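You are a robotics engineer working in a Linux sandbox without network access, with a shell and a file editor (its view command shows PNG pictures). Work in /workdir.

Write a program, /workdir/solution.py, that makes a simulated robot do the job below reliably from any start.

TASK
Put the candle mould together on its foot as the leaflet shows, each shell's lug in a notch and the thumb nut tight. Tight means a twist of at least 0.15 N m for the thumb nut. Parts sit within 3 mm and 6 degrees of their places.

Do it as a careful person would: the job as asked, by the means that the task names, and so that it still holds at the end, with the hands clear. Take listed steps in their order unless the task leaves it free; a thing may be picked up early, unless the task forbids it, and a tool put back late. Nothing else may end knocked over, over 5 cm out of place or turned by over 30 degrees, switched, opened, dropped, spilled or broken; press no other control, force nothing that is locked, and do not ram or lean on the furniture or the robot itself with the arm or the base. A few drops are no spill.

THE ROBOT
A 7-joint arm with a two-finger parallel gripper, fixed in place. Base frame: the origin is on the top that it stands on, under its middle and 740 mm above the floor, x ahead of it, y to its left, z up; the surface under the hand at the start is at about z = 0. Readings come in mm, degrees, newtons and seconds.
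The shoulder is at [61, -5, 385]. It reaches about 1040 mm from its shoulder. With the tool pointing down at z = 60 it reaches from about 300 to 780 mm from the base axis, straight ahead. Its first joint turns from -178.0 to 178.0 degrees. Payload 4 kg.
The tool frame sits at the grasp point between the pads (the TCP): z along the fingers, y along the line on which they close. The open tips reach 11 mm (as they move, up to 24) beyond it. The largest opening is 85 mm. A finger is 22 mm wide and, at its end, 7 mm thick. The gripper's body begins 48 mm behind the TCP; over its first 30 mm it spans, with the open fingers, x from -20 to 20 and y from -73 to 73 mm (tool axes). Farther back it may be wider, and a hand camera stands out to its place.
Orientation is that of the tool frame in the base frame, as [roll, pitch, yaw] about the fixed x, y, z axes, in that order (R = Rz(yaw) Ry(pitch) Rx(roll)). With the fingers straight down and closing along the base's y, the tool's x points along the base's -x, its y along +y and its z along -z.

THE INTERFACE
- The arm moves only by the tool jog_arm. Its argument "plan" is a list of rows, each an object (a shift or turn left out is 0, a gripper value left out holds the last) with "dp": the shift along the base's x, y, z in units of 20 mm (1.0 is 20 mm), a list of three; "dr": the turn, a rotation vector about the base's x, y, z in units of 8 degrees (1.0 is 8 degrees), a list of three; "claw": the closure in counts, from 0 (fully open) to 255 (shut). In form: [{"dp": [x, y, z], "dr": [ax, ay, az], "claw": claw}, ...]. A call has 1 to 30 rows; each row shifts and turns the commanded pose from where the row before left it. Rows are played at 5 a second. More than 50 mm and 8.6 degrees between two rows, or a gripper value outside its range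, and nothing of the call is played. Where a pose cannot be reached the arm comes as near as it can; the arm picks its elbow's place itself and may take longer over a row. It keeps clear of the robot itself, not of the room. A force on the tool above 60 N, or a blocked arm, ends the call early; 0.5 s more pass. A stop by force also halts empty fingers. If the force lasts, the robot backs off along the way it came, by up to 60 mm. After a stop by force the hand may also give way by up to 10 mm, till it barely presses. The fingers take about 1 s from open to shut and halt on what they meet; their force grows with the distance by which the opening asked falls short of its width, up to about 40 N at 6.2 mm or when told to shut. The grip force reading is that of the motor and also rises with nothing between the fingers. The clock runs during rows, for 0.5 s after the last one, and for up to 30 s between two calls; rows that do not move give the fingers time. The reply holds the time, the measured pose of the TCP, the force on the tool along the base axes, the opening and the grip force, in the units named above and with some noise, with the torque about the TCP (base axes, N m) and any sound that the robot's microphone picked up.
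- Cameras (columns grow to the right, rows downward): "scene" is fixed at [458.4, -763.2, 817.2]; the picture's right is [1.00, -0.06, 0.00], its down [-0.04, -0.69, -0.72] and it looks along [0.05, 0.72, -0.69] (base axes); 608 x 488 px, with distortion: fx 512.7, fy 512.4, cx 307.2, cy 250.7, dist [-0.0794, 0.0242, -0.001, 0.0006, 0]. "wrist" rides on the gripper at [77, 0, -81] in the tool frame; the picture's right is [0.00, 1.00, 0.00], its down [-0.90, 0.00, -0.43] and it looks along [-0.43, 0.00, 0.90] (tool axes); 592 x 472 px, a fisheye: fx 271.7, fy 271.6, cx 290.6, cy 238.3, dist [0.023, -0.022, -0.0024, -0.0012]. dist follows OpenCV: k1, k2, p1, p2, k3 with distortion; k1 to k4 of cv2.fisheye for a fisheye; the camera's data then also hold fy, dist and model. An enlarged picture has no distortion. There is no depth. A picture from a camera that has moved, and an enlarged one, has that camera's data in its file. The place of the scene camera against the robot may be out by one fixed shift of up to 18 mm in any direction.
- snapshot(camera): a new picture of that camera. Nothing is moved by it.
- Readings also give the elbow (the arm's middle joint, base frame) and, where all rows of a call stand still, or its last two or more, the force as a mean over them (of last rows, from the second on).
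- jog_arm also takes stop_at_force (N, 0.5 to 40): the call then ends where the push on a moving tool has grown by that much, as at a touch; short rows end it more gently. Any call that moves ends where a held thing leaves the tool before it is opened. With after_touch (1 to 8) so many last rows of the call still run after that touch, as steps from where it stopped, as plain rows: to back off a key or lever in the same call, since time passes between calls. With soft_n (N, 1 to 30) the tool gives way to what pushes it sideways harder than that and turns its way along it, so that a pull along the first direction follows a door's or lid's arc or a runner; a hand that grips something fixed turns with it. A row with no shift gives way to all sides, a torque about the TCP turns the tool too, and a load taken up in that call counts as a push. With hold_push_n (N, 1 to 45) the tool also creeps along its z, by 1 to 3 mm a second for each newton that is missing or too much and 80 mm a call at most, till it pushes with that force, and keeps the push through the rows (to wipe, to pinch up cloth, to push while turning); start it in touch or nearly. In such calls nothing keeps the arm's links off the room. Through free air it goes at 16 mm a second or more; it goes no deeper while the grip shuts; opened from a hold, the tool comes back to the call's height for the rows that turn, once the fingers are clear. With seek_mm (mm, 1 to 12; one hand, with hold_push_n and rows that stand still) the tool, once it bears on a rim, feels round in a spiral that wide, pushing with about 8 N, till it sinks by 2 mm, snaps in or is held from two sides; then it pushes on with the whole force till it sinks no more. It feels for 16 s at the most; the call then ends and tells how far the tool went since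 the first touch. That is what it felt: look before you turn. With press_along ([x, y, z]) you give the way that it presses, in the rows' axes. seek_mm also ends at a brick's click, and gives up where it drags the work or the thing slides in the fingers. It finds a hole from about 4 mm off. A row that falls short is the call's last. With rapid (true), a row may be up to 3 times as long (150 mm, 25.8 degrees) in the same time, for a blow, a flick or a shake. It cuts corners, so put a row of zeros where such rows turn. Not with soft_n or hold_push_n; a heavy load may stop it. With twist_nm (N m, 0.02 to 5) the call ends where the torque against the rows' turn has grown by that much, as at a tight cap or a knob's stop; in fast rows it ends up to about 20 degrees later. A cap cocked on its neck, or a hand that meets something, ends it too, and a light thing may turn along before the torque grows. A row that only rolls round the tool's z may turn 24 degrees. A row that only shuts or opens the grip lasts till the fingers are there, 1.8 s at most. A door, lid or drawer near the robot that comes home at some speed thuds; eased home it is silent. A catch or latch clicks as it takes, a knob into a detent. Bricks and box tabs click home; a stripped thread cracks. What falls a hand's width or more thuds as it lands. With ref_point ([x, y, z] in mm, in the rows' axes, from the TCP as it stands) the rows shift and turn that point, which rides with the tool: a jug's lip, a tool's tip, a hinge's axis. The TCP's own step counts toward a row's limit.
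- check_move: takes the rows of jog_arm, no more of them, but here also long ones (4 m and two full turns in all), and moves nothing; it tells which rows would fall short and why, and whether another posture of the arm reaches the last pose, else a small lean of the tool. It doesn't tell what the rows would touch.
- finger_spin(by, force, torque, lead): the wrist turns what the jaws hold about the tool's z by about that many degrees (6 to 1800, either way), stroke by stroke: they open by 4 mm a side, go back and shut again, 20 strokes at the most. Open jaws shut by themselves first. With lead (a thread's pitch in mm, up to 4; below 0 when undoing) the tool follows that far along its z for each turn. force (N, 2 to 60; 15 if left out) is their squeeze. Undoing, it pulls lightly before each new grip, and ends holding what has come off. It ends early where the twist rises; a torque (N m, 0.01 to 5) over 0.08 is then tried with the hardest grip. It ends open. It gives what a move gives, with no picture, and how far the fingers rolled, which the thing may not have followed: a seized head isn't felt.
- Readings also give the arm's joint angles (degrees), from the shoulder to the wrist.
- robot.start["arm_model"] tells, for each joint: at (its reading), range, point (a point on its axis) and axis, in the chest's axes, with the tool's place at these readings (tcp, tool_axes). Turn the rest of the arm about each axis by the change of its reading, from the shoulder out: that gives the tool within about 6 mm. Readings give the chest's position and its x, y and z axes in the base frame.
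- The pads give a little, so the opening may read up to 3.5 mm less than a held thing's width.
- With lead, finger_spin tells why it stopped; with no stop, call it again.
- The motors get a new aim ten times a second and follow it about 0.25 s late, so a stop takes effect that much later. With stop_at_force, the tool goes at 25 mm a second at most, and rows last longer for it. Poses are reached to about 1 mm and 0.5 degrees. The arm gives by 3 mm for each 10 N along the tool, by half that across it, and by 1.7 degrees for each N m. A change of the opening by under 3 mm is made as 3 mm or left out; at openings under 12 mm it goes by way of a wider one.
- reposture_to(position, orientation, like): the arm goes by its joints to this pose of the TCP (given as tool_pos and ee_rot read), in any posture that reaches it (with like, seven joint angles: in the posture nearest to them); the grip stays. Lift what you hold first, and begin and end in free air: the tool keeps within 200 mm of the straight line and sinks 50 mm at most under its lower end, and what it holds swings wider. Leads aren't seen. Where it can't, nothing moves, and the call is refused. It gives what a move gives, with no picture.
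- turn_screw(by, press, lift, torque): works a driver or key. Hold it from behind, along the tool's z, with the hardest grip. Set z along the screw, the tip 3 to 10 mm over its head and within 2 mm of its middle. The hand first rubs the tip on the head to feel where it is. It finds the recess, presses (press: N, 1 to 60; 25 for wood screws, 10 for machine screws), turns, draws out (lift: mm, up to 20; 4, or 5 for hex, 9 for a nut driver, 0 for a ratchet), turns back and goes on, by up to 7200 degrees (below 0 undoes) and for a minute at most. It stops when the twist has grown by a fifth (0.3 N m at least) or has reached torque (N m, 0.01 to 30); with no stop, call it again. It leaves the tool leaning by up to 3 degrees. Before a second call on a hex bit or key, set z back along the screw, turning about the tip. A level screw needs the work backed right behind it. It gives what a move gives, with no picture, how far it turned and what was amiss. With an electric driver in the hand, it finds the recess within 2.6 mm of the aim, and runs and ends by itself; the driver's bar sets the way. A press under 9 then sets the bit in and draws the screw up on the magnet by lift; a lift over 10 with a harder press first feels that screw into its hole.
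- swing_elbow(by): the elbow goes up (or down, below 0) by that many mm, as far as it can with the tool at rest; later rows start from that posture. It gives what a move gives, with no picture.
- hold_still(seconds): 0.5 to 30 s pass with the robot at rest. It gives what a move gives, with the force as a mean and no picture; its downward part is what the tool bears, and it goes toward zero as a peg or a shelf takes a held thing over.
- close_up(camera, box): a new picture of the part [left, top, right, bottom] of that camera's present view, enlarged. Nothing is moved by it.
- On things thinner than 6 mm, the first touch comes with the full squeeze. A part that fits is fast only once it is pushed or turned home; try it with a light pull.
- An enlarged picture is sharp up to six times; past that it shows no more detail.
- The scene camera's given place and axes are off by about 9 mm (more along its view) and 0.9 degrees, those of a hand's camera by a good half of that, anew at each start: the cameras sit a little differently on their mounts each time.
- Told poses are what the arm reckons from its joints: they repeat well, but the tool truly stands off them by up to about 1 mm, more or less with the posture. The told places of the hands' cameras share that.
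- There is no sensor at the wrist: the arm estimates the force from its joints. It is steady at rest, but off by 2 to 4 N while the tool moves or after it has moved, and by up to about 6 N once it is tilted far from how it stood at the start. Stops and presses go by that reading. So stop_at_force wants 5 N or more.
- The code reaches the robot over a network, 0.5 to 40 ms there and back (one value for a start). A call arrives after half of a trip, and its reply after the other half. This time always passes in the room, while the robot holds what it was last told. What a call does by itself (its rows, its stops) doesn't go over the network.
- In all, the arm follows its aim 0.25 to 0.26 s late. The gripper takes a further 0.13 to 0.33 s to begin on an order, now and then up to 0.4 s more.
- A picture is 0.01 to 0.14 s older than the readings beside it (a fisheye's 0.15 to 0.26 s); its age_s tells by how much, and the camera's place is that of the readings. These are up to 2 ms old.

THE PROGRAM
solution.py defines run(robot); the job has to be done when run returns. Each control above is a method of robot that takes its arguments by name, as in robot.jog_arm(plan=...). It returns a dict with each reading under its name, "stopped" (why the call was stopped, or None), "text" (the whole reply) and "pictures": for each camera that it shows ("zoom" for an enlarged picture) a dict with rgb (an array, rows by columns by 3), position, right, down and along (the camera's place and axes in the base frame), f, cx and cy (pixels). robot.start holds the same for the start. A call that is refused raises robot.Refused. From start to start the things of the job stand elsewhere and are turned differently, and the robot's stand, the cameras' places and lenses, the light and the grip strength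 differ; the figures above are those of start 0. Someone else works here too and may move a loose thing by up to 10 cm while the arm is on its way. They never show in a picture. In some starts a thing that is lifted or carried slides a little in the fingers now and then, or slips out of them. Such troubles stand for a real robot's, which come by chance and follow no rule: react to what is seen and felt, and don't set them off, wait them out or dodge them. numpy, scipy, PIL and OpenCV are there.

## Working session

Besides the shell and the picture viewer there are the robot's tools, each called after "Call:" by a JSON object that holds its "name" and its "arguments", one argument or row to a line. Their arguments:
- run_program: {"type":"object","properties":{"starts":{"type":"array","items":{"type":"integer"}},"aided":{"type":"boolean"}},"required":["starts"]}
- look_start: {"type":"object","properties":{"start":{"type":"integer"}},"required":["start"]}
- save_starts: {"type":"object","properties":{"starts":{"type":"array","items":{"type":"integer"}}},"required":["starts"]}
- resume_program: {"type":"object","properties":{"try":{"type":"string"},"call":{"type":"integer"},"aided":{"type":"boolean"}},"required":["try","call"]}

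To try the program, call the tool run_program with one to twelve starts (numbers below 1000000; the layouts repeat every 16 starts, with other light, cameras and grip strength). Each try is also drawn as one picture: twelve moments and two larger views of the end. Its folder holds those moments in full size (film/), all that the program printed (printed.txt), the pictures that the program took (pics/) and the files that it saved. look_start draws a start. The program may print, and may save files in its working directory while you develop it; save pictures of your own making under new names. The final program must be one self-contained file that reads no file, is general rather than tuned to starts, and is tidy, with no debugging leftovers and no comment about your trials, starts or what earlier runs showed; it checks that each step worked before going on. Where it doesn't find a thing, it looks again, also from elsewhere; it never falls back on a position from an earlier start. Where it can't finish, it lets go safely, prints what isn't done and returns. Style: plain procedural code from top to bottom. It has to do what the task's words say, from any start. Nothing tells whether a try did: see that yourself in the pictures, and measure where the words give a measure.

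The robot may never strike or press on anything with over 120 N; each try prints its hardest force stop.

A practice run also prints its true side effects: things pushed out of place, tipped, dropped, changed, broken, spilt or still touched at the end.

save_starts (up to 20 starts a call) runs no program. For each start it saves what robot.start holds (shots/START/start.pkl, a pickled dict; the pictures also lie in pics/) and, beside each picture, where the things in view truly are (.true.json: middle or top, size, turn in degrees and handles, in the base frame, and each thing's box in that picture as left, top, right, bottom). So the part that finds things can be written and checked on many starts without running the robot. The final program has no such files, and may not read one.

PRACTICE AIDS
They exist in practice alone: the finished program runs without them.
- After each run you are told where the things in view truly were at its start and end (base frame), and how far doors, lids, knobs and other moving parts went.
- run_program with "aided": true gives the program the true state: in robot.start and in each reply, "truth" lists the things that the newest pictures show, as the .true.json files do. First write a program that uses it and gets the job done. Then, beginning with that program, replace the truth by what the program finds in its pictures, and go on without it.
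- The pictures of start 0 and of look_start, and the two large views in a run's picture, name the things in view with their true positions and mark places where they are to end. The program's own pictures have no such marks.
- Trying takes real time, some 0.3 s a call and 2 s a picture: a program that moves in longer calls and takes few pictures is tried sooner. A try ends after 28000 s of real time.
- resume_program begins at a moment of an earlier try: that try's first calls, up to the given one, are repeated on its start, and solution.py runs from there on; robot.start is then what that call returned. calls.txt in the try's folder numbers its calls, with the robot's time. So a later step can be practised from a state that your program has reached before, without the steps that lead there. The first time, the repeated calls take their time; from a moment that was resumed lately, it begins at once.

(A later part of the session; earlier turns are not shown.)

```bash
cd /workdir && ls && wc -l src/*.py dev/*.py && cat build.sh && cat src/a_geom.py src/c_parts.py
```

```text
__pycache__
build.sh
dev
lst.py
mont.py
pics
rect.py
runs
shots
solution.py
src
start0
    71 src/a_geom.py
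   130 src/b_shapes.py
    57 src/c_parts.py
   156 src/d_fit.py
    87 src/e_arm.py
   123 src/f_space.py
   233 src/g_motion.py
   254 src/h_plan.py
    92 src/i_see.py
   189 src/j_map.py
   122 src/k_find.py
   317 src/m_work.py
    12 dev/a1.py
     8 dev/a2.py
    14 dev/a3.py
    13 dev/a4.py
    18 dev/a5.py
    73 dev/base.py
    18 dev/c1.py
    10 dev/c2.py
    19 dev/e1.py
    26 dev/e2.py
    29 dev/e3.py
    44 dev/e4.py
    24 dev/e5.py
    13 dev/e6.py
    16 dev/f1.py
    14 dev/f2.py
    17 dev/f3.py
    22 dev/f4.py
    38 dev/hooks.py
    27 dev/load.py
    23 dev/lv.py
    14 dev/m1.py
    15 dev/m2.py
     4 dev/m3.py
    16 dev/m4.py
    19 dev/m5.py
    17 dev/m6.py
    19 dev/m7.py
    10 dev/p1.py
    15 dev/p2.py
    15 dev/r1.py
    60 dev/vis.py
  2513 total
#!/bin/bash
# ./build.sh [dev/eN.py]
cd /workdir
if [ -n "$1" ]; then cat src/[a-z]_*.py dev/hooks.py "$@" > solution.py; else cat src/[a-z]_*.py > solution.py; fi
python3 -m py_compile solution.py && wc -l solution.py
"""Assembles the candle mould: plug, two shells, two bands, collar, wick bar, thumb nut.

All parts are found by matching their known shapes to the edges in the hand camera's
pictures. Lengths are in mm, angles in degrees, poses are 4 x 4 matrices in the base frame.
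"""
import cv2
import numpy as np
from numpy.linalg import inv as inverse
from scipy import ndimage
from scipy.optimize import least_squares
from scipy.spatial.transform import Rotation

STATE = {}


# ---------------------------------------------------------------- poses

def shift(x=0.0, y=0.0, z=0.0):
    pose = np.eye(4)
    pose[:3, 3] = x, y, z
    return pose


def spin(vector):
    pose = np.eye(4)
    pose[:3, :3] = cv2.Rodrigues(np.radians(np.asarray(vector, float)))[0]
    return pose


def rot_x(angle):
    return spin([angle, 0, 0])


def rot_y(angle):
    return spin([0, angle, 0])


def rot_z(angle):
    return spin([0, 0, angle])


def carry(pose, points):
    return np.asarray(points, float) @ pose[:3, :3].T + pose[:3, 3]


def unit(vectors):
    vectors = np.asarray(vectors, float)
    return vectors / (np.linalg.norm(vectors, axis=-1, keepdims=True) + 1e-12)


def turn_between(start, end):
    """Rotation vector, in base axes, that takes the one pose's axes to the other's."""
    return Rotation.from_matrix(end[:3, :3] @ start[:3, :3].T).as_rotvec(degrees=True)


def nudged(pose, step, pivot):
    """The pose shifted by step[:3] and turned by step[3:] about a point."""
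    return shift(*(pivot + step[:3])) @ spin(step[3:]) @ shift(*-pivot) @ pose


def heading(vector):
    return float(np.degrees(np.arctan2(vector[1], vector[0])))


def lean(pose):
    return float(np.degrees(np.arccos(np.clip(pose[2, 2], -1, 1))))


def wrapped(angle, period=360.0):
    return (angle + period / 2) % period - period / 2



# ---------------------------------------------------------------- the mould's parts

def band_shape(bore, outer):
    return make_shape([(bore + 0.6, 0), (outer, 0), (outer, 14), (bore + 0.6, 14), (bore, 13.2), (bore, 0.8)],
                      mute=(4, 5))


def bar_shape():
    angle = np.arange(0, 2 * np.pi, 0.35)
    radial = np.c_[np.cos(angle), np.sin(angle), 0 * angle]
    hole = [(3.18 * radial + [0, 0, height], np.cross([0, 0, 1], radial), [0, 0, way]) for height, way in ((9, 1), (0, -1))]
    return make_shape(boxes=[((-36, -9, 0), (36, 9, 9))], extra=hole)


ROD_TIP, SOCKET_TOP = 162.0, 30.6
SHELL = make_shape([(19.95, 0), (22.95, 0), (22.95, 34.8), (29.45, 34.8), (29.45, 38.9), (25.9, 38.9), (25.9, 74.2),
                    (25.4, 74.9), (22.95, 74.9), (22.95, 108), (21.9, 109.8), (19.95, 109.8)],
                   half=True, boxes=[((21, -2.8, 0), (30, 2.8, 20))])
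SHAPES = {
    "foot": make_shape([(0, 12.6), (31, 12.6), (31, 13.6), (31, SOCKET_TOP), (25, SOCKET_TOP), (23.5, 29.1),
                        (23.5, 13.6), (2.5, 13.6), (2.5, 141.5), (2.5, 160.5), (1.5, ROD_TIP), (0, ROD_TIP)],
                       slot=0.171, mute=(1,), boxes=[((-57, -57, 0), (57, 57, 12.2))]),
    "plug": make_shape([(2.9, 0), (23, 0), (23, 2.55), (19.4, 2.55), (19.4, 24.1), (17, 26.65), (2.9, 26.65)]),
    "first shell": SHELL,
    "second shell": SHELL,
    "blue band": band_shape(26.6, 30.2),
    "yellow band": band_shape(23.6, 28.0),
    "collar": make_shape([(23.5, 0), (27.85, 0), (29.5, 21.25), (25.95, 21.25), (19.9, 9.25), (19.9, 7.25),
                          (23.5, 7.25)]),
    "wick bar": bar_shape(),
    "thumb nut": make_shape([(2.5, 0), (7.1, 0), (7.1, 5), (13.37, 5), (13.37, 15), (3.17, 15), (2.5, 14)],
                            spacing=1.0),
}
TRAY_RIMS = [((-105, 96, 0), (105, 100, 9)), ((-105, -100, 0), (105, -96, 9)),
             ((101, -100, 0), (105, 100, 9)), ((-105, -100, 0), (-101, 100, 9))]
TRAY = make_shape(boxes=TRAY_RIMS + [((-103, -98, 0), (103, 98, 5))], spacing=5.0)

# In the leaflet's order. seat is the height of the part's underside over the foot's where it ends, entry where it
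# is lined up. The pads close on its width and stay above grip. rests lists the angles from upright at which it
# can lie on the table, and hull the (radius, bottom, top) of cylinders that hold it.
HALF_TUBE = {"seat": 16.2, "entry": 46.0, "width": 45.9, "grip": 88.0, "rests": (0, 95.4, -90),
             "hull": [(30, 0, 39), (26, 39, 75), (23, 75, 110)]}
PARTS = {
    "plug": {"seat": 13.6, "entry": 168.0, "width": 38.8, "grip": 11.0, "rests": (0, 99.5, 180),
             "hull": [(23, 0, 3), (19.5, 3, 27)]},
    "first shell": HALF_TUBE,
    "second shell": HALF_TUBE,
    "blue band": {"seat": 55.1, "entry": 134.0, "width": 60.4, "grip": 2.5, "rests": (0, 90), "hull": [(30.2, 0, 14)]},
    "yellow band": {"seat": 91.1, "entry": 134.0, "width": 56.0, "grip": 2.5, "rests": (0, 90), "hull": [(28, 0, 14)]},
    "collar": {"seat": 118.8, "entry": 134.0, "width": 59.0, "grip": 4.0, "rests": (0, 85.6, 180),
               "hull": [(29.5, 0, 21.3)]},
    "wick bar": {"seat": 140.0, "entry": 168.0, "width": 18.0, "grip": 2.2, "rests": (0, 90), "hull": []},
    "thumb nut": {"seat": 149.0, "entry": 168.0, "width": 26.7, "grip": 4.5, "rests": (0, 90, 180),
                  "hull": [(13.4, 0, 15)]},
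}
```

```bash
cd /workdir && cat src/e_arm.py src/f_space.py src/g_motion.py
```

```text
# ---------------------------------------------------------------- the arm's kinematics

UPPER_ARM, FOREARM, WRIST_TO_TCP = 420.8, 314.4, 309.4
DOWN = np.diag([-1.0, 1.0, -1.0, 1.0])


def batch_spin(axis, angles):
    cross = np.cross(np.eye(3), axis)
    angles = np.radians(angles)[:, None, None]
    return np.eye(3) + np.sin(angles) * cross + (1 - np.cos(angles)) * (cross @ cross)


def forward(joints):
    """Tool poses, joint places and joint axes for rows of joint angles."""
    arm = STATE["arm"]
    joints = np.atleast_2d(joints)
    turn, origin = np.eye(3)[None], arm["chest"][None]
    places, axes = [], []
    for k in range(7):
        place = origin + turn @ arm["point"][k]
        places.append(np.broadcast_to(place, (len(joints), 3)))
        turn = turn @ batch_spin(arm["axis"][k], joints[:, k] - arm["at"][k])
        axes.append(turn @ arm["axis"][k])
        origin = place - turn @ arm["point"][k]
    poses = np.tile(np.eye(4), (len(joints), 1, 1))
    poses[:, :3, :3] = turn @ arm["tool_axes"].T
    poses[:, :3, 3] = origin + turn @ arm["tcp"]
    return poses, np.stack(places, 1), np.stack(axes, 1)


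def read_arm(start):
    arm = {key: np.array(value, float) for key, value in start["arm_model"].items()}
    arm["axis"] = unit(arm["axis"])
    arm["tool_axes"] = Rotation.from_matrix(arm["tool_axes"]).as_matrix()
    arm["chest"] = np.array(start["chest position"], float)
    STATE["arm"] = arm
    poses, places, _ = forward(np.zeros(7))
    arm["shoulder"] = np.r_[places[0, 0, :2], places[0, 1, 2]]
    arm["rest"] = poses[0, :3, :3]


def follow(joints, targets, rounds=3):
    """Joint angles near the given ones that reach the targets with joint 3 kept; NaN where none do."""
    joints = np.array(joints, float)
    moving = [0, 1, 3, 4, 5, 6]
    for step in range(rounds + 1):
        poses, places, axes = forward(joints)
        twist = np.cross(poses[:, :3, :3], targets[:, :3, :3], axis=1).sum(2) / 2
        miss = np.c_[targets[:, :3, 3] - poses[:, :3, 3], 300 * twist]
        if step < rounds:
            rates = np.concatenate([np.cross(axes, poses[:, None, :3, 3] - places), 300 * axes], 2)[:, moving]
            change = np.linalg.solve(rates @ rates.transpose(0, 2, 1) + 25 * np.eye(6), rates @ miss[..., None])
            joints[:, moving] += np.clip(np.degrees(change[..., 0]), -25, 25)
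    joints[np.linalg.norm(miss, axis=1) > 1.0] = np.nan
    return joints


def joint_room(joints):
    """Degrees left to the nearest end of a joint's range; negative where out of reach."""
    limits = STATE["arm"]["range"] + np.array([[0, 0]] * 3 + [[8, -1]] + [[0, 0]] * 3)
    return np.nan_to_num(np.minimum(joints - limits[:, 0], limits[:, 1] - joints).min(-1), nan=-99.0)


def postures(targets, swings=(0, -35, 35, -70, 70)):
    """All elbow-up postures for each target: the target's index and the joint angles."""
    arm = STATE["arm"]
    index, swing, flip = (a.ravel() for a in np.meshgrid(np.arange(len(targets)), swings, (1, -1), indexing="ij"))
    goal = targets[index]
    wrist = goal[:, :3, 3] - WRIST_TO_TCP * goal[:, :3, 2] - arm["shoulder"]
    cosine = ((wrist ** 2).sum(1) - UPPER_ARM ** 2 - FOREARM ** 2) / (2 * UPPER_ARM * FOREARM)
    elbow = np.arccos(np.clip(cosine, -0.9, 0.995))
    out, up = FOREARM * np.sin(elbow), UPPER_ARM + FOREARM * np.cos(elbow)
    ahead, aside = out * np.cos(np.radians(swing)), -out * np.sin(np.radians(swing))
    lift = np.arccos(np.clip(wrist[:, 2] / np.hypot(ahead, up), -1, 1)) - np.arctan2(ahead, up)
    base = np.arctan2(wrist[:, 1], wrist[:, 0]) - np.arctan2(aside, ahead * np.cos(lift) + up * np.sin(lift))
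    joints = np.c_[np.degrees(base), np.degrees(lift), swing, np.degrees(elbow), np.zeros((len(index), 3))]
    left = arm["rest"] @ forward(joints)[0][:, :3, :3].transpose(0, 2, 1) @ goal[:, :3, :3] @ arm["rest"].T
    joints[:, 4] = -np.degrees(np.arctan2(flip * left[:, 1, 2], flip * left[:, 0, 2]))
    joints[:, 5] = flip * np.degrees(np.arccos(np.clip(left[:, 2, 2], -1, 1)))
    joints[:, 6] = -np.degrees(np.arctan2(flip * left[:, 2, 1], -flip * left[:, 2, 0]))
    joints = wrapped(joints)
    near = joint_room(joints) > -6
    joints = follow(joints[near], goal[near])
    good = joint_room(joints) > 0
    return index[near][good], joints[good]


# ---------------------------------------------------------------- keeping clear

def tip_reach(width):
    """How far the finger tips reach beyond the TCP at this opening."""
    return np.sqrt(57.15 ** 2 - (width / 2 - 5.2) ** 2) - 32.5


def hand_boxes(width):
    """The hand as boxes (place in the tool frame, half sizes), the fingers first."""
    def between(low, high):
        return shift(*np.add(low, high) / 2), np.abs(np.subtract(high, low)) / 2

    def link(start, end, half_x, half_y):
        way = np.subtract(end, start)
        place = shift(0, *np.add(start, end) / 2) @ rot_x(-np.degrees(np.arctan2(*way)))
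        return place, np.array([half_x, half_y, np.linalg.norm(way) / 2 + 5])

    tip, gap = tip_reach(width), width / 2
    crank = np.radians(48 * (1 - width / 85))
    boxes = []
    for side in (1, -1):
        knuckle = (side * (gap + 8), tip - 48.5)
        heel = (side * (gap + 26), tip - 53.5)
        boxes += [between((-11, side * gap, tip - 37.5), (11, side * (gap + 7), tip)),
                  between((-7.5, side * (gap + 7), tip - 44), (7.5, side * (gap + 13.5), tip - 6.5)),
                  link(knuckle, heel, 14, 6.5), link((side * 13.2, -81), knuckle, 18, 6),
                  link((side * (30.6 + 32 * np.cos(crank - 0.1)), -87.5 + 32 * np.sin(crank - 0.1)), heel, 13.5, 7)]
    return boxes + [between((-19, -24, -66), (19, 24, -48)), between((-22, -43, -104), (22, 43, -66)),
                    between((-55, -18, -126), (-30, 18, -83)), between((38, -8, -131), (75, 8, -104)),
                    between((66, -16, -121), (103, 16, -82)), between((38, -47, -177), (85, 47, -135))]


def box_points(half, spacing):
    grid = np.stack(np.meshgrid(*(np.linspace(-h, h, int(np.ceil(2 * h / spacing)) + 1) for h in half)), -1)
    grid = grid.reshape(-1, 3)
    return grid[(np.abs(grid) > half - 1e-6).any(1)]


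def hand_points(width):
    """Groups of points on the hand, each with the radius that they stand for."""
    store = STATE.setdefault("hand points", {})
    width = round(min(width, 85))
    if width not in store:
        boxes = hand_boxes(width)
        store[width] = [(carry(place, box_points(half, 7.5 if k < 11 else 10)), 0.0 if k < 10 else 1.0 if k < 12 else 7.0)
                        for k, (place, half) in enumerate(boxes)]
        store[width].append((np.c_[np.zeros((9, 2)), np.linspace(-122, -310, 9)], 44.0))
    return store[width]


def block(place, low, high, margin, name=""):
    return {"name": name, "back": inverse(place), "middle": np.add(low, high) / 2,
            "half": np.subtract(high, low) / 2, "margin": margin}


def post(place, radius, low, high, margin, name="", half=False):
    return {"name": name, "back": inverse(place), "radius": radius, "span": (low, high),
            "cut": half, "margin": margin}


def gap_to(obstacle, points):
    """Distance from points to an obstacle, less the margin that is to be kept from it."""
    local = carry(obstacle["back"], points)
    if "field" in obstacle:
        cells = np.clip(local / obstacle["cell"], 0, np.array(obstacle["field"].shape) - 1)
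        beyond = np.linalg.norm(local - cells * obstacle["cell"], axis=-1)
        within = ndimage.map_coordinates(obstacle["field"], np.moveaxis(cells, -1, 0), order=1)
        return np.hypot(within, beyond) - obstacle["margin"]
    if "radius" in obstacle:
        x, y, z = local[..., 0], local[..., 1], local[..., 2]
        aside = np.hypot(x, y) - obstacle["radius"]
        if obstacle["cut"]:
            aside = np.maximum(aside, -x)
        apart = [aside, np.maximum(obstacle["span"][0] - z, z - obstacle["span"][1])]
    else:
        apart = [np.abs(local[..., k] - obstacle["middle"][k]) - obstacle["half"][k] for k in range(3)]
    outside = np.sqrt(sum(np.maximum(a, 0) ** 2 for a in apart))
    return outside + np.minimum(np.maximum.reduce(apart), 0) - obstacle["margin"]


def clearance(poses, groups, obstacles, enough=15.0):
    """Least gap, up to enough, between the obstacles and the groups of points at each pose."""
    least = np.full(len(poses), enough)
    middles = np.array([(points.min(0) + points.max(0)) / 2 for points, _ in groups])
    sizes = np.array([np.linalg.norm(points - middle, axis=1).max() + radius
                      for (points, radius), middle in zip(groups, middles)])
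    turns = poses[:, :3, :3].transpose(0, 2, 1)
    middles = middles @ turns + poses[:, None, :3, 3]
    for obstacle in obstacles:
        rough = gap_to(obstacle, middles) - sizes
        for k in np.flatnonzero(rough.min(0, initial=enough) < enough):
            near = np.flatnonzero((rough[:, k] < least) & (least >= 0))
            if len(near):
                points, radius = groups[k]
                gaps = gap_to(obstacle, points @ turns[near] + poses[near, None, :3, 3]).min(1) - radius
                least[near] = np.minimum(least[near], gaps)
    return least


def own_stand():
    """The robot's pedestal, mast and first link."""
    return [block(np.eye(4), (-88, -132, 56), (122, 214, 101), 8, "stand"),
            post(np.eye(4), 116, 0, 60, 5, "stand"), post(shift(-50, 165), 46, 100, 1500, 15, "stand"),
            post(shift(*STATE["arm"]["shoulder"][:2]), 56, 100, 440, 15, "stand")]


def table_top(margin):
    return block(np.eye(4), (-3000, -3000, -200), (3000, 3000, 0), margin, "table")


def arm_clearance(joints, obstacles):
    """Least gap between the arm's links and the obstacles, and between the hand and the upper arm."""
    poses, places, _ = forward(joints)
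    shoulder, elbow, wrist = places[:, 1], places[:, 3], places[:, 5]
    links = np.stack([shoulder + share * (elbow - shoulder) for share in (0.5, 0.75, 1.0)]
                     + [elbow + share * (wrist - elbow) for share in (0.2, 0.4, 0.6, 0.8, 1.0)], 1)
    least = np.min([gap_to(obstacle, links).min(1) for obstacle in obstacles], 0) - 62
    upper = np.stack([shoulder + share * (elbow - shoulder) for share in np.linspace(0, 0.7, 7)], 1)
    hand = np.array([[0, 0, 0], [0, 0, -70], [65, 0, -100], [50, 0, -155], [0, 0, -150], [0, 0, -230]])
    hand = hand @ poses[:, :3, :3].transpose(0, 2, 1) + poses[:, None, :3, 3]
    return np.minimum(least, np.linalg.norm(hand[:, :, None] - upper[:, None], axis=3).min((1, 2)) - 120)


# ---------------------------------------------------------------- moving

def call(name, **arguments):
    """Runs a control of the robot and keeps its readings."""
    reply = getattr(STATE["robot"], name)(**arguments)
    if "tool_pos" in reply:
        STATE["reading"] = reply
    return reply


def told_pose():
    pose = shift(*STATE["reading"]["tool_pos"])
    pose[:3, :3] = Rotation.from_euler("xyz", STATE["reading"]["ee_rot"], degrees=True).as_matrix()
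    return pose


def hand_pose():
    """The tool's pose, brought into line with the pose that the last picture was given."""
    told = told_pose()
    return nudged(told, STATE["bias"], told[:3, 3])


def joints_now():
    return np.array(STATE["reading"]["joint angles"], float)


def opening():
    return float(STATE["reading"]["gripper_width"])


def rows_to(target, speed):
    here = hand_pose()
    way, turn = target[:3, 3] - here[:3, 3], turn_between(here, target)
    count = int(max(1, np.ceil(np.linalg.norm(way) * 5 / speed), np.ceil(np.linalg.norm(turn) / 5)))
    count = min(count, 27)
    return [{"dp": (way / count / 20).tolist(), "dr": (turn / count / 8).tolist()}] * count


def move_to(target, speed=100.0, **guards):
    """A straight move; tells whether it ran to its end."""
    return not call("jog_arm", plan=rows_to(target, speed) + [{"dp": [0, 0, 0]}] * 2, **guards)["stopped"]


def settle_at(target, speed=60.0, within=0.15, **guards):
    """A straight move, repeated until the hand stands exactly at the target."""
    for _ in range(4):
        if not move_to(target, speed, **guards):
            return False
        here = hand_pose()
        if np.linalg.norm(here[:3, 3] - target[:3, 3]) < within and np.linalg.norm(turn_between(here, target)) < within:
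            break
    return True


def set_opening(width):
    counts = np.interp(width, [0, 11.2, 25.3, 45.1, 65.1, 85], [255, 220, 180, 120, 60, 0])
    call("jog_arm", plan=[{"claw": int(round(counts))}, {"dp": [0, 0, 0]}])


def moving_points():
    """Points of the hand and of what it holds."""
    groups = list(hand_points(opening()))
    if STATE["held"]:
        name, place = STATE["held"]
        groups.append((carry(place, SHAPES[name]["edges"][::6, :3]), 0.0))
    return groups


def way_is_clear(stops, obstacles, margin):
    """Whether the arm may go by its joints from stop to stop; the margin fades towards both ends."""
    path = np.vstack([np.linspace(a, b, 2 + int(np.abs(b - a).max() / 1.5)) for a, b in zip(stops, stops[1:])])
    poses = forward(path)[0]
    gaps = clearance(poses, moving_points(), obstacles, margin)
    from_ends = [np.linalg.norm(poses[:, :3, 3] - poses[k, :3, 3], axis=1) / 4 + min(gaps[k], 3) - 1 for k in (0, -1)]
    return ((gaps >= np.minimum(margin, np.minimum(*from_ends))).all()
            and arm_clearance(path, obstacles).min() > min(0, arm_clearance(path[:1], obstacles)[0]) - 5)


def raised(joints, height):
    """The posture with the tool's TCP brought up to at least that height, or as near as may be."""
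    pose = forward(joints)[0]
    rise = max(height - pose[0, 2, 3], 0)
    out = joints[None]
    for _ in range(int(rise / 40) + 1):
        pose[0, 2, 3] += rise / (int(rise / 40) + 1)
        higher = follow(out, pose)
        out = higher if joint_room(higher)[0] > 0 else out - [0, 3, 0, 0, 0, 0, 0]
    return out[0]


def route_to(goal, obstacles):
    """Stops of a clear way in joint space from here to the goal posture, or None."""
    start = joints_now()
    routes = [[start, goal]]
    for height in (200, 260, 330, 420):
        out, back = raised(start, height), raised(goal, height)
        routes += [[start, out, goal], [start, back, goal], [start, out, back, goal]]
    for lift, elbow in ((15, 95), (5, 70)):
        out, back = (np.r_[q[0], lift, q[2], elbow, q[4:]] for q in (raised(start, 300), raised(goal, 300)))
        routes.append([start, raised(start, 300), out, back, raised(goal, 300), goal])
    return next((route for route in routes if way_is_clear(route, obstacles, 25.0)), None)


def run_leg(start, end):
    """One leg by the joints, cut into pieces short enough to stay near a straight line."""
    poses = forward(np.linspace(start, end, 15))[0]
    places = poses[:, :3, 3]
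    bulge = np.linalg.norm(places - np.linspace(places[0], places[-1], 15), axis=1).max()
    sag = min(places[0, 2], places[-1, 2]) - places[:, 2].min()
    span = np.abs(end - start).max()
    if span < 0.5:
        return True
    if bulge < 110 and sag < 30:
        try:
            angles = Rotation.from_matrix(poses[-1, :3, :3]).as_euler("xyz", degrees=True)
            reply = call("reposture_to", position=places[-1].tolist(), orientation=angles.tolist(), like=end.tolist())
            return not reply["stopped"]
        except STATE["robot"].Refused as refusal:
            trace("refused", str(refusal), np.round(joints_now()), np.round(start), np.round(end))
            if span < 25:
                return False
    return run_leg(start, (start + end) / 2) and run_leg((start + end) / 2, end)


def travel(goal, obstacles):
    """Takes the arm through free air to a posture; tells whether it got there."""
    route = route_to(goal, obstacles)
    if route is None:
        trace("no route")
        return False
    if not all(run_leg(start, end) for start, end in zip(route, route[1:])):
        return False
    call("hold_still", seconds=0.5)
    return True


def strain(joints):
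    """Low for plain postures far from the joints' ends and from a straight wrist."""
    return (np.abs(joints[..., 2]) / 30 + np.maximum(18 - joint_room(joints), 0) / 3
            + np.maximum(22 - np.abs(joints[..., 5]), 0) / 3)


def distance(joints, others):
    """What it costs to go from one posture to another."""
    return np.abs(joints - others).max(-1) / 90 + np.abs(joints - others).sum(-1) / 400


# ---------------------------------------------------------------- looking

MOUNT = np.array([[0, -0.9026, -0.4305, 77], [1, 0, 0, 0], [0, -0.4305, 0.9026, -82], [0, 0, 0, 1]])
MOUNT[:3, :3] = Rotation.from_matrix(MOUNT[:3, :3]).as_matrix()


def as_view(picture):
    """A picture of the hand camera with the hand's pose and the fingers that stand in the way."""
    camera = shift(*picture["position"])
    axes = np.array([picture["right"], picture["down"], picture["along"]], float).T
    camera[:3, :3] = Rotation.from_matrix(axes).as_matrix()
    hand, told = camera @ inverse(MOUNT), told_pose()
    STATE["bias"] = np.r_[hand[:3, 3] - told[:3, 3], turn_between(told, hand)]
    view = dict(picture, hand=hand, width=opening())
    view["blockers"] = finger_blockers(hand, opening())
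    if STATE["held"]:
        view["blockers"].append((SHAPES[STATE["held"][0]], hand @ STATE["held"][1]))
    keep_view(view)
    return view


def finger_blockers(hand, width):
    return [({"low": -half, "high": half, "plain": True}, hand @ place) for place, half in hand_boxes(width)[:12]]


def snapshot():
    return as_view(call("snapshot", camera="wrist")["pictures"]["wrist"])


def zoom_on(points, margin=0.0):
    """A list of one enlarged picture that takes in these points with a margin in mm; empty if they are out of view."""
    lens = STATE["lens"]
    local = carry(inverse(hand_pose() @ STATE["mount"]), np.atleast_2d(points))
    pixels = to_pixels(lens, local)
    middle = (pixels.min(0) + pixels.max(0)) / 2
    if not in_frame(lens, middle, 25):
        return []
    half = max(np.ptp(pixels, axis=0).max() / 2 + margin * lens["f"] / np.linalg.norm(local, axis=1).min(), 20)
    rows, columns = lens["rgb"].shape[:2]
    box = np.clip(np.r_[middle - half, middle + half], 0, [columns, rows] * 2)
    return [as_view(call("close_up", camera="wrist", box=[int(v) for v in box])["pictures"]["zoom"])]


def eye_poses(point, distances, slants, azimuths, aims=(0,)):
    """Hand poses whose camera looks at the point from those sides; aim turns the view off the point."""
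    poses = [shift(*point) @ rot_z(azimuth) @ rot_y(slant) @ shift(z=distance) @ rot_z(90) @ rot_x(180 + aim)
             @ rot_z(180) @ inverse(STATE["mount"])
             for distance in distances for slant in slants for azimuth in azimuths for aim in aims]
    return np.array(poses)


def hindrance(point, eyes, earlier):
    """For each eye, what speaks against it: known things in the way, or the side of an earlier view."""
    marks = point + np.array([[0, 0, 0], [20, 0, 0], [-20, 0, 0], [0, 20, 0], [0, -20, 0]])
    rays = marks + (eyes[:, None] - marks) * np.linspace(0.1, 0.8, 12)[:, None, None, None]
    blocked = np.any([gap_to(body, rays) < -body["margin"] / 3 for body in obstacles() if body["name"] != "unknown"], (0, 1))
    same = [unit(eyes - point) @ unit(camera_of(view)[:3, 3] - point) > 0.85 for view in earlier]
    return 12 * blocked.mean(1) + 8 * np.sum(same, 0)


def go_to_look(point, ranges, slants, azimuths, gap, earlier=None):
    """Takes the camera to the handiest of these places that is free; tells whether there was one."""
    around = obstacles()
    hands = eye_poses(point, ranges, slants, azimuths, (0, 10, 20, -10, -20))
    hands = hands[clearance(hands, moving_points(), around, gap) >= gap]
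    index, joints = postures(hands) if len(hands) else ([], [])
    if not len(index):
        return False
    cost = strain(joints) + distance(joints, joints_now()) + 99 * (arm_clearance(joints, around) < 0)
    if earlier is not None:
        eyes = (hands @ STATE["mount"])[:, :3, 3]
        cost += (hindrance(point, eyes, earlier) - 4 * unit(eyes - point)[:, 2])[index]
    return any(travel(joints[k], around) for k in np.argsort(cost)[:5] if cost[k] < 90)


def closer_view(point, size, earlier=()):
    """An enlarged picture of all within that size of a point, from another side than the earlier views."""
    camera = hand_pose() @ STATE["mount"]
    way, local = camera[:3, 3] - point, carry(inverse(camera), point)
    handy = (200 < np.linalg.norm(way) < 380 and unit(way)[2] > 0.75 and local[2] > 0
             and (np.abs(local[:2] / local[2] - [0, -0.15]) < [0.65, 0.55] - size / local[2]).all()
             and hindrance(point, camera[None, :3, 3], earlier)[0] == 0)
    if handy or go_to_look(point, (270, 330), (15, 28, 42), np.arange(0, 360, 30), 12.0, earlier):
        return zoom_on(point, size)
    return []
```

```bash
cd /workdir && cat src/h_plan.py
```

```text
# ---------------------------------------------------------------- planning grasps

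def bodies(name, pose):
    """A thing as simple obstacles."""
    margin = 0.3 if name in STATE["fitted"] else 3.0
    if name == "foot":
        return [block(pose, (-58, -58, 0), (58, 58, 13.6), 2, name), post(pose, 31, 0, SOCKET_TOP, 0.5, name),
                post(pose, 2.5, 0, ROD_TIP, 3, name)]
    if name == "wick bar":
        return [block(pose, (-36, -9, 0), (36, 9, 9), margin, name)]
    if name in PARTS:
        return [post(pose, *step, margin, name, SHAPES[name]["half"]) for step in PARTS[name]["hull"]]
    if name == "leaflet":
        return [block(pose @ shift(y=-96) @ rot_x(-28), (-210, -2, 0), (210, 4, 302), 12, name),
                block(pose, (-210, -96, 0), (210, 96, 4), 4, name)]
    if "peg" in name:
        return [post(pose, 19, 0, 8, 1.5, name)]
    return [block(pose, (-105, -100, 0), (105, 100, 5), -0.5, "table")] + [block(pose, *rim, 1, name) for rim in TRAY_RIMS]


def obstacles(*left_out):
    """All that is in the way; while a part is missing, that is all the room just over the table."""
    left_out += STATE["held"][:1] if STATE["held"] else ()
    found = own_stand() + [table_top(STATE["level"] - 0.5)] + STATE["clutter"]
    for name, pose in STATE["places"].items():
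        if name not in left_out:
            found += bodies(name, pose)
    if any(name not in STATE["places"] for name in PARTS):
        found.append(block(np.eye(4), (-3000, -3000, -200), (3000, 3000, 0), 118, "unknown"))
    return found


def floor_at(spot):
    """Height of the table, the tray or the foot's plate under a spot."""
    tops = [(name == "foot" and (np.abs(local) < 57).all()) * 13.6 + (name.startswith("tray") and (np.abs(local) < (103, 98)).all()) * 5
            for name, pose in STATE["places"].items() for local in [carry(inverse(pose), spot)[:2]]]
    return STATE["level"] + max(tops)


def rest_poses(name, spot, rest, step=15):
    """The poses, all round, in which a part lies at that angle with its middle over a spot."""
    shape = SHAPES[name]
    pose = rot_x(rest) if name == "wick bar" else rot_y(rest)
    middle = carry(pose, shape["middle"])
    pose = shift(-middle[0], -middle[1], -carry(pose, shape["edges"][:, :3])[:, 2].min()) @ pose
    span = 180 if name == "wick bar" else 360 if "shell" in name or rest % 180 else 1
    return [shift(spot[0], spot[1], floor_at(spot)) @ rot_z(turn) @ pose for turn in range(0, span, step)]


def twins(name, pose):
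    """The poses in which the part looks the same as in this one, as far as they matter for a grasp."""
    step = 360 if "shell" in name else 180 if name == "wick bar" else 15
    if step == 15 and abs(pose[2, 2]) < 0.5:
        pose, step = pose @ rot_z(heading(pose[2])), 180
    return np.array([pose @ rot_z(angle) for angle in range(0, 360, step)])


def pad_drop(tilt):
    """How far a pad's lowest corner lies under the point at which it grips."""
    return 11 * abs(np.sin(np.radians(tilt))) + 9 * abs(np.cos(np.radians(tilt)))


def grasp_pose(height, tilt, width, turn=0.0, aside=0.0):
    """Tool pose in a part's frame with the part's axis crossing the pads at that height, 9 mm from their tips."""
    return rot_z(turn) @ shift(aside, 0, height) @ rot_y(tilt) @ DOWN @ shift(z=9 - tip_reach(width - 2))


def grasps(name):
    """Ways to hold a part, the plainest first; final marks those with which it may be fitted."""
    part, found = PARTS[name], []

    def add(height, tilt, width=part["width"], turn=0.0, aside=0.0, cost=0.0, final=True):
        slant = wrapped(tilt, 180) if abs(tilt) > 90 else tilt
        found.append({"tool": grasp_pose(height, tilt, width, turn, aside), "tilt": tilt, "width": width, "final": final,
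                      "open": min(width + 16, 85), "cost": cost + abs(slant) / 30 + 1.5 * (slant < 0)})

    for tilt in (0, 15, 30, 45, 58, 64, 70, -15, -25, -35):
        height = part["grip"] + pad_drop(tilt)
        add(height, tilt, final=name != "second shell" and (name != "thumb nut" or tilt == 0))
        if "shell" in name:
            add(height, tilt, turn=180, final=name == "first shell")
        if name == "wick bar":
            add(height, tilt, 72, 90, aside=6 * (tilt == 70), cost=2)
        if 180 in part["rests"]:
            top = SHAPES[name]["high"]
            add(top[2] - 2.5 - pad_drop(tilt), 180 + tilt, 2 * top[0], final=False)
    if "shell" in name:
        add(99, 0, aside=13, cost=0.5)
        add(99, 0, turn=180, aside=-13, cost=0.5)
        add(99, 90, turn=180, final=name == "first shell")
        add(99, 90, aside=12, final=False)
        add(99, 70, aside=15, final=False)
    return sorted(found, key=lambda grasp: grasp["cost"])


def seat_poses(name):
    """The poses in which a part may end."""
    seat = STATE["places"]["foot"] @ shift(z=PARTS[name]["seat"])
    if name == "first shell":
        return np.array([seat, seat @ rot_z(180)])
    if name == "second shell":
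        taken = STATE["places"]["first shell"][:3, 0] @ seat[:3, 0] > 0
        return np.array([seat @ rot_z(180 if taken else 0)])
    return twins(name, seat)


def shifted(poses, offsets):
    poses = poses.copy()
    poses[..., :3, 3] += offsets
    return poses


def lifting_stops(hand, sideways):
    """Shifts that lead from a grasp on the table out into free air, upwards or first sideways."""
    back = -hand[:3, 2] * [1, 1, 0]
    rise = max(135 - hand[2, 3], 55)
    if sideways:
        return np.array([[0, 0, 0], [0, 0, 10], 90 * unit(back) + [0, 0, 22], 110 * unit(back) + [0, 0, rise]])
    return np.array([[0, 0, 0], [0, 0, 10], [0, 0, 28], 60 * back + [0, 0, rise]])


def fitting_stops(name, seat, hand):
    """Shifts from a part's seat: where it is let go, lined up, over the rod, and two from which to look."""
    part = PARTS[name]
    out = 4 * seat[:3, 0] if "shell" in name else np.zeros(3)
    above = ROD_TIP + 8 - part["seat"]
    stops = [[0, 0, 7.5 if name == "plug" else 0], out + [0, 0, part["entry"] - part["seat"]], out + [0, 0, above]]
    tip = carry(STATE["places"]["foot"], [0, 0, ROD_TIP])
    for side in (45, -45):
        look = tip - carry(hand, [35, side, 120])
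        stops.append([look[0], look[1], max(look[2], above + 4)])
    return np.array(stops, float)


def open_ways(hands, parts, stops, hand_groups, part_groups, around):
    """Postures in which the hand and the part can run through the stops.

    Gives for each the index of its pose, its joints at the last stop and its cost.
    """
    ground = [body for body in around if body["name"] == "table"]
    rest = [body for body in around if body["name"] != "table"]
    index = np.flatnonzero(clearance(shifted(hands, stops[:, 0]), hand_groups, ground, 1.0) >= 0)
    gaps = np.full(len(hands), 10.0)
    for leg in range(stops.shape[1] - 1):
        way = stops[:, leg + 1] - stops[:, leg]
        for share in np.linspace(0, 1, 2 + int(np.linalg.norm(way, axis=1).max() / 12))[min(leg, 1):]:
            offsets = (stops[:, leg] + share * way)[index]
            gaps[index] = np.minimum(gaps[index], clearance(shifted(hands[index], offsets), hand_groups, rest, 10.0))
            if part_groups and leg > 1:
                gaps[index] = np.minimum(gaps[index], 2 + clearance(shifted(parts[index], offsets), part_groups, rest))
            index = index[gaps[index] >= 0]
    if not len(index):
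        return index, np.zeros((0, 7)), np.zeros(0)
    which, joints = postures(shifted(hands[index], stops[index, 0]))
    index, cost = index[which], np.zeros(len(which))
    for leg in range(stops.shape[1]):
        if len(index):
            joints = follow(joints, shifted(hands[index], stops[index, leg]), 5)
            good = joint_room(joints) > 2
            good[good] = arm_clearance(joints[good], around) > 0
            index, joints, cost = index[good], joints[good], np.maximum(cost[good], strain(joints[good]))
    return index, joints, cost + (10 - gaps[index]) / 4


def picking_ways(name, poses, grasp):
    """Ways to take the part from, or set it down in, any of these poses."""
    hands = poses @ grasp["tool"]
    styles = [(k, sideways) for k, hand in enumerate(hands) for sideways in (False, True)
              if hand[2, 2] < 0.05 and (not sideways or hand[2, 2] > -0.8)]
    if not styles:
        return []
    index = np.array([k for k, _ in styles])
    stops = np.array([lifting_stops(hands[k], sideways) for k, sideways in styles])
    groups = hand_points(grasp["open"]) + hand_points(grasp["width"])[0:6:5]
    found = open_ways(hands[index], poses[index], stops, groups, [(SHAPES[name]["edges"][::8, :3], 0.0)], obstacles(name))
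    return [{"part": poses[index[k]], "stops": stops[k], "joints": joints, "cost": cost + styles[k][1]}
            for k, joints, cost in zip(*found)]


def fitting_ways(name, grasp):
    """Ways to bring the part to its seat on the foot."""
    seats = seat_poses(name)
    hands = seats @ grasp["tool"]
    stops = np.array([fitting_stops(name, seat, hand) for seat, hand in zip(seats, hands)])
    groups = hand_points(grasp["open"]) + hand_points(grasp["width"])[0:6:5]
    found = open_ways(hands, seats, stops, groups, [], obstacles(name))
    return [{"part": seats[k], "stops": stops[k], "joints": joints, "cost": cost} for k, joints, cost in zip(*found)]


def best_pair(picks, drops):
    """The cheapest pick and drop that go together, and their cost."""
    starts, ends = (np.array([way["joints"] for way in ways]) for ways in (picks, drops))
    cost = (np.array([way["cost"] for way in picks])[:, None] + np.array([way["cost"] for way in drops])
            + distance(starts, joints_now())[:, None] + distance(starts[:, None], ends[None]))
    first, second = np.unravel_index(cost.argmin(), cost.shape)
    return cost[first, second], picks[first], drops[second]


def free_spots(name):
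    """Places on the bare table with much room round them, within easy reach."""
    cells = GROUND[::5, ::5][cv2.erode(STATE["top"].astype(np.uint8), np.ones((45, 45)))[::5, ::5] > 0]
    cells = cells[np.abs(np.hypot(cells[:, 0], cells[:, 1]) - 500) < 150]
    around = [body for body in obstacles(name) if body["name"] != "table"]
    room = np.min([gap_to(body, cells + [0, 0, height]) for body in around for height in (5, 70)], 0)
    room[[floor_at(cell) > STATE["level"] for cell in cells]] -= 20
    spots = []
    while len(spots) < 4 and room.max(initial=0) > 45:
        spots.append(cells[room.argmax()])
        room[np.linalg.norm(cells - spots[-1], axis=1) < 120] = 0
    return spots


def resting_ways(name, grasp, rest, spots):
    """Ways to lay the part down at that angle on one of the spots."""
    poses = [twin for spot in spots for pose in rest_poses(name, spot, rest, 30) for twin in twins(name, shift(z=0.7) @ pose)]
    return picking_ways(name, np.array(poses), grasp) if poses else []


def best_plan(name, rest=None):
    """The best way to take a part and fit it, or to lay it down at that angle; None if there is none."""
    spots = [] if rest is None else free_spots(name)
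    best = None
    for grasp in grasps(name):
        if (rest is None and not grasp["final"]) or (best and best["cost"] < grasp["cost"] + 3):
            continue
        picks = picking_ways(name, twins(name, STATE["places"][name]), grasp)
        drops = picks and (fitting_ways(name, grasp) if rest is None else resting_ways(name, grasp, rest, spots))
        if drops:
            cost, pick, drop = best_pair(picks, drops)
            if not best or cost + grasp["cost"] < best["cost"]:
                best = {"cost": cost + grasp["cost"], "grasp": grasp, "pick": pick, "drop": drop, "rest": rest}
    return best


def next_plan(name):
    """A plan that fits the part or, failing that, one that lays it down where it is easier to take."""
    rests = [rest for rest in PARTS[name]["rests"] if 0 <= rest < lean(STATE["places"][name]) + 20]
    return next(filter(None, (best_plan(name, rest) for rest in [None] + rests)), None)


def order_shells():
    """Names the two shells so that they go in with the least trouble."""
    places, costs = STATE["places"], []
    pair = places["first shell"], places["second shell"]
    for order in (pair, pair[::-1]):
        places["first shell"], places["second shell"] = order
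        first = best_plan("first shell")
        places["first shell"] = first["drop"]["part"] if first else seat_poses("first shell")[0]
        STATE["fitted"].append("first shell")
        costs.append(sum(plan["cost"] if plan else 30 for plan in (first, best_plan("second shell"))))
        STATE["fitted"].pop()
    places["first shell"], places["second shell"] = pair if costs[0] <= costs[1] else pair[::-1]
```

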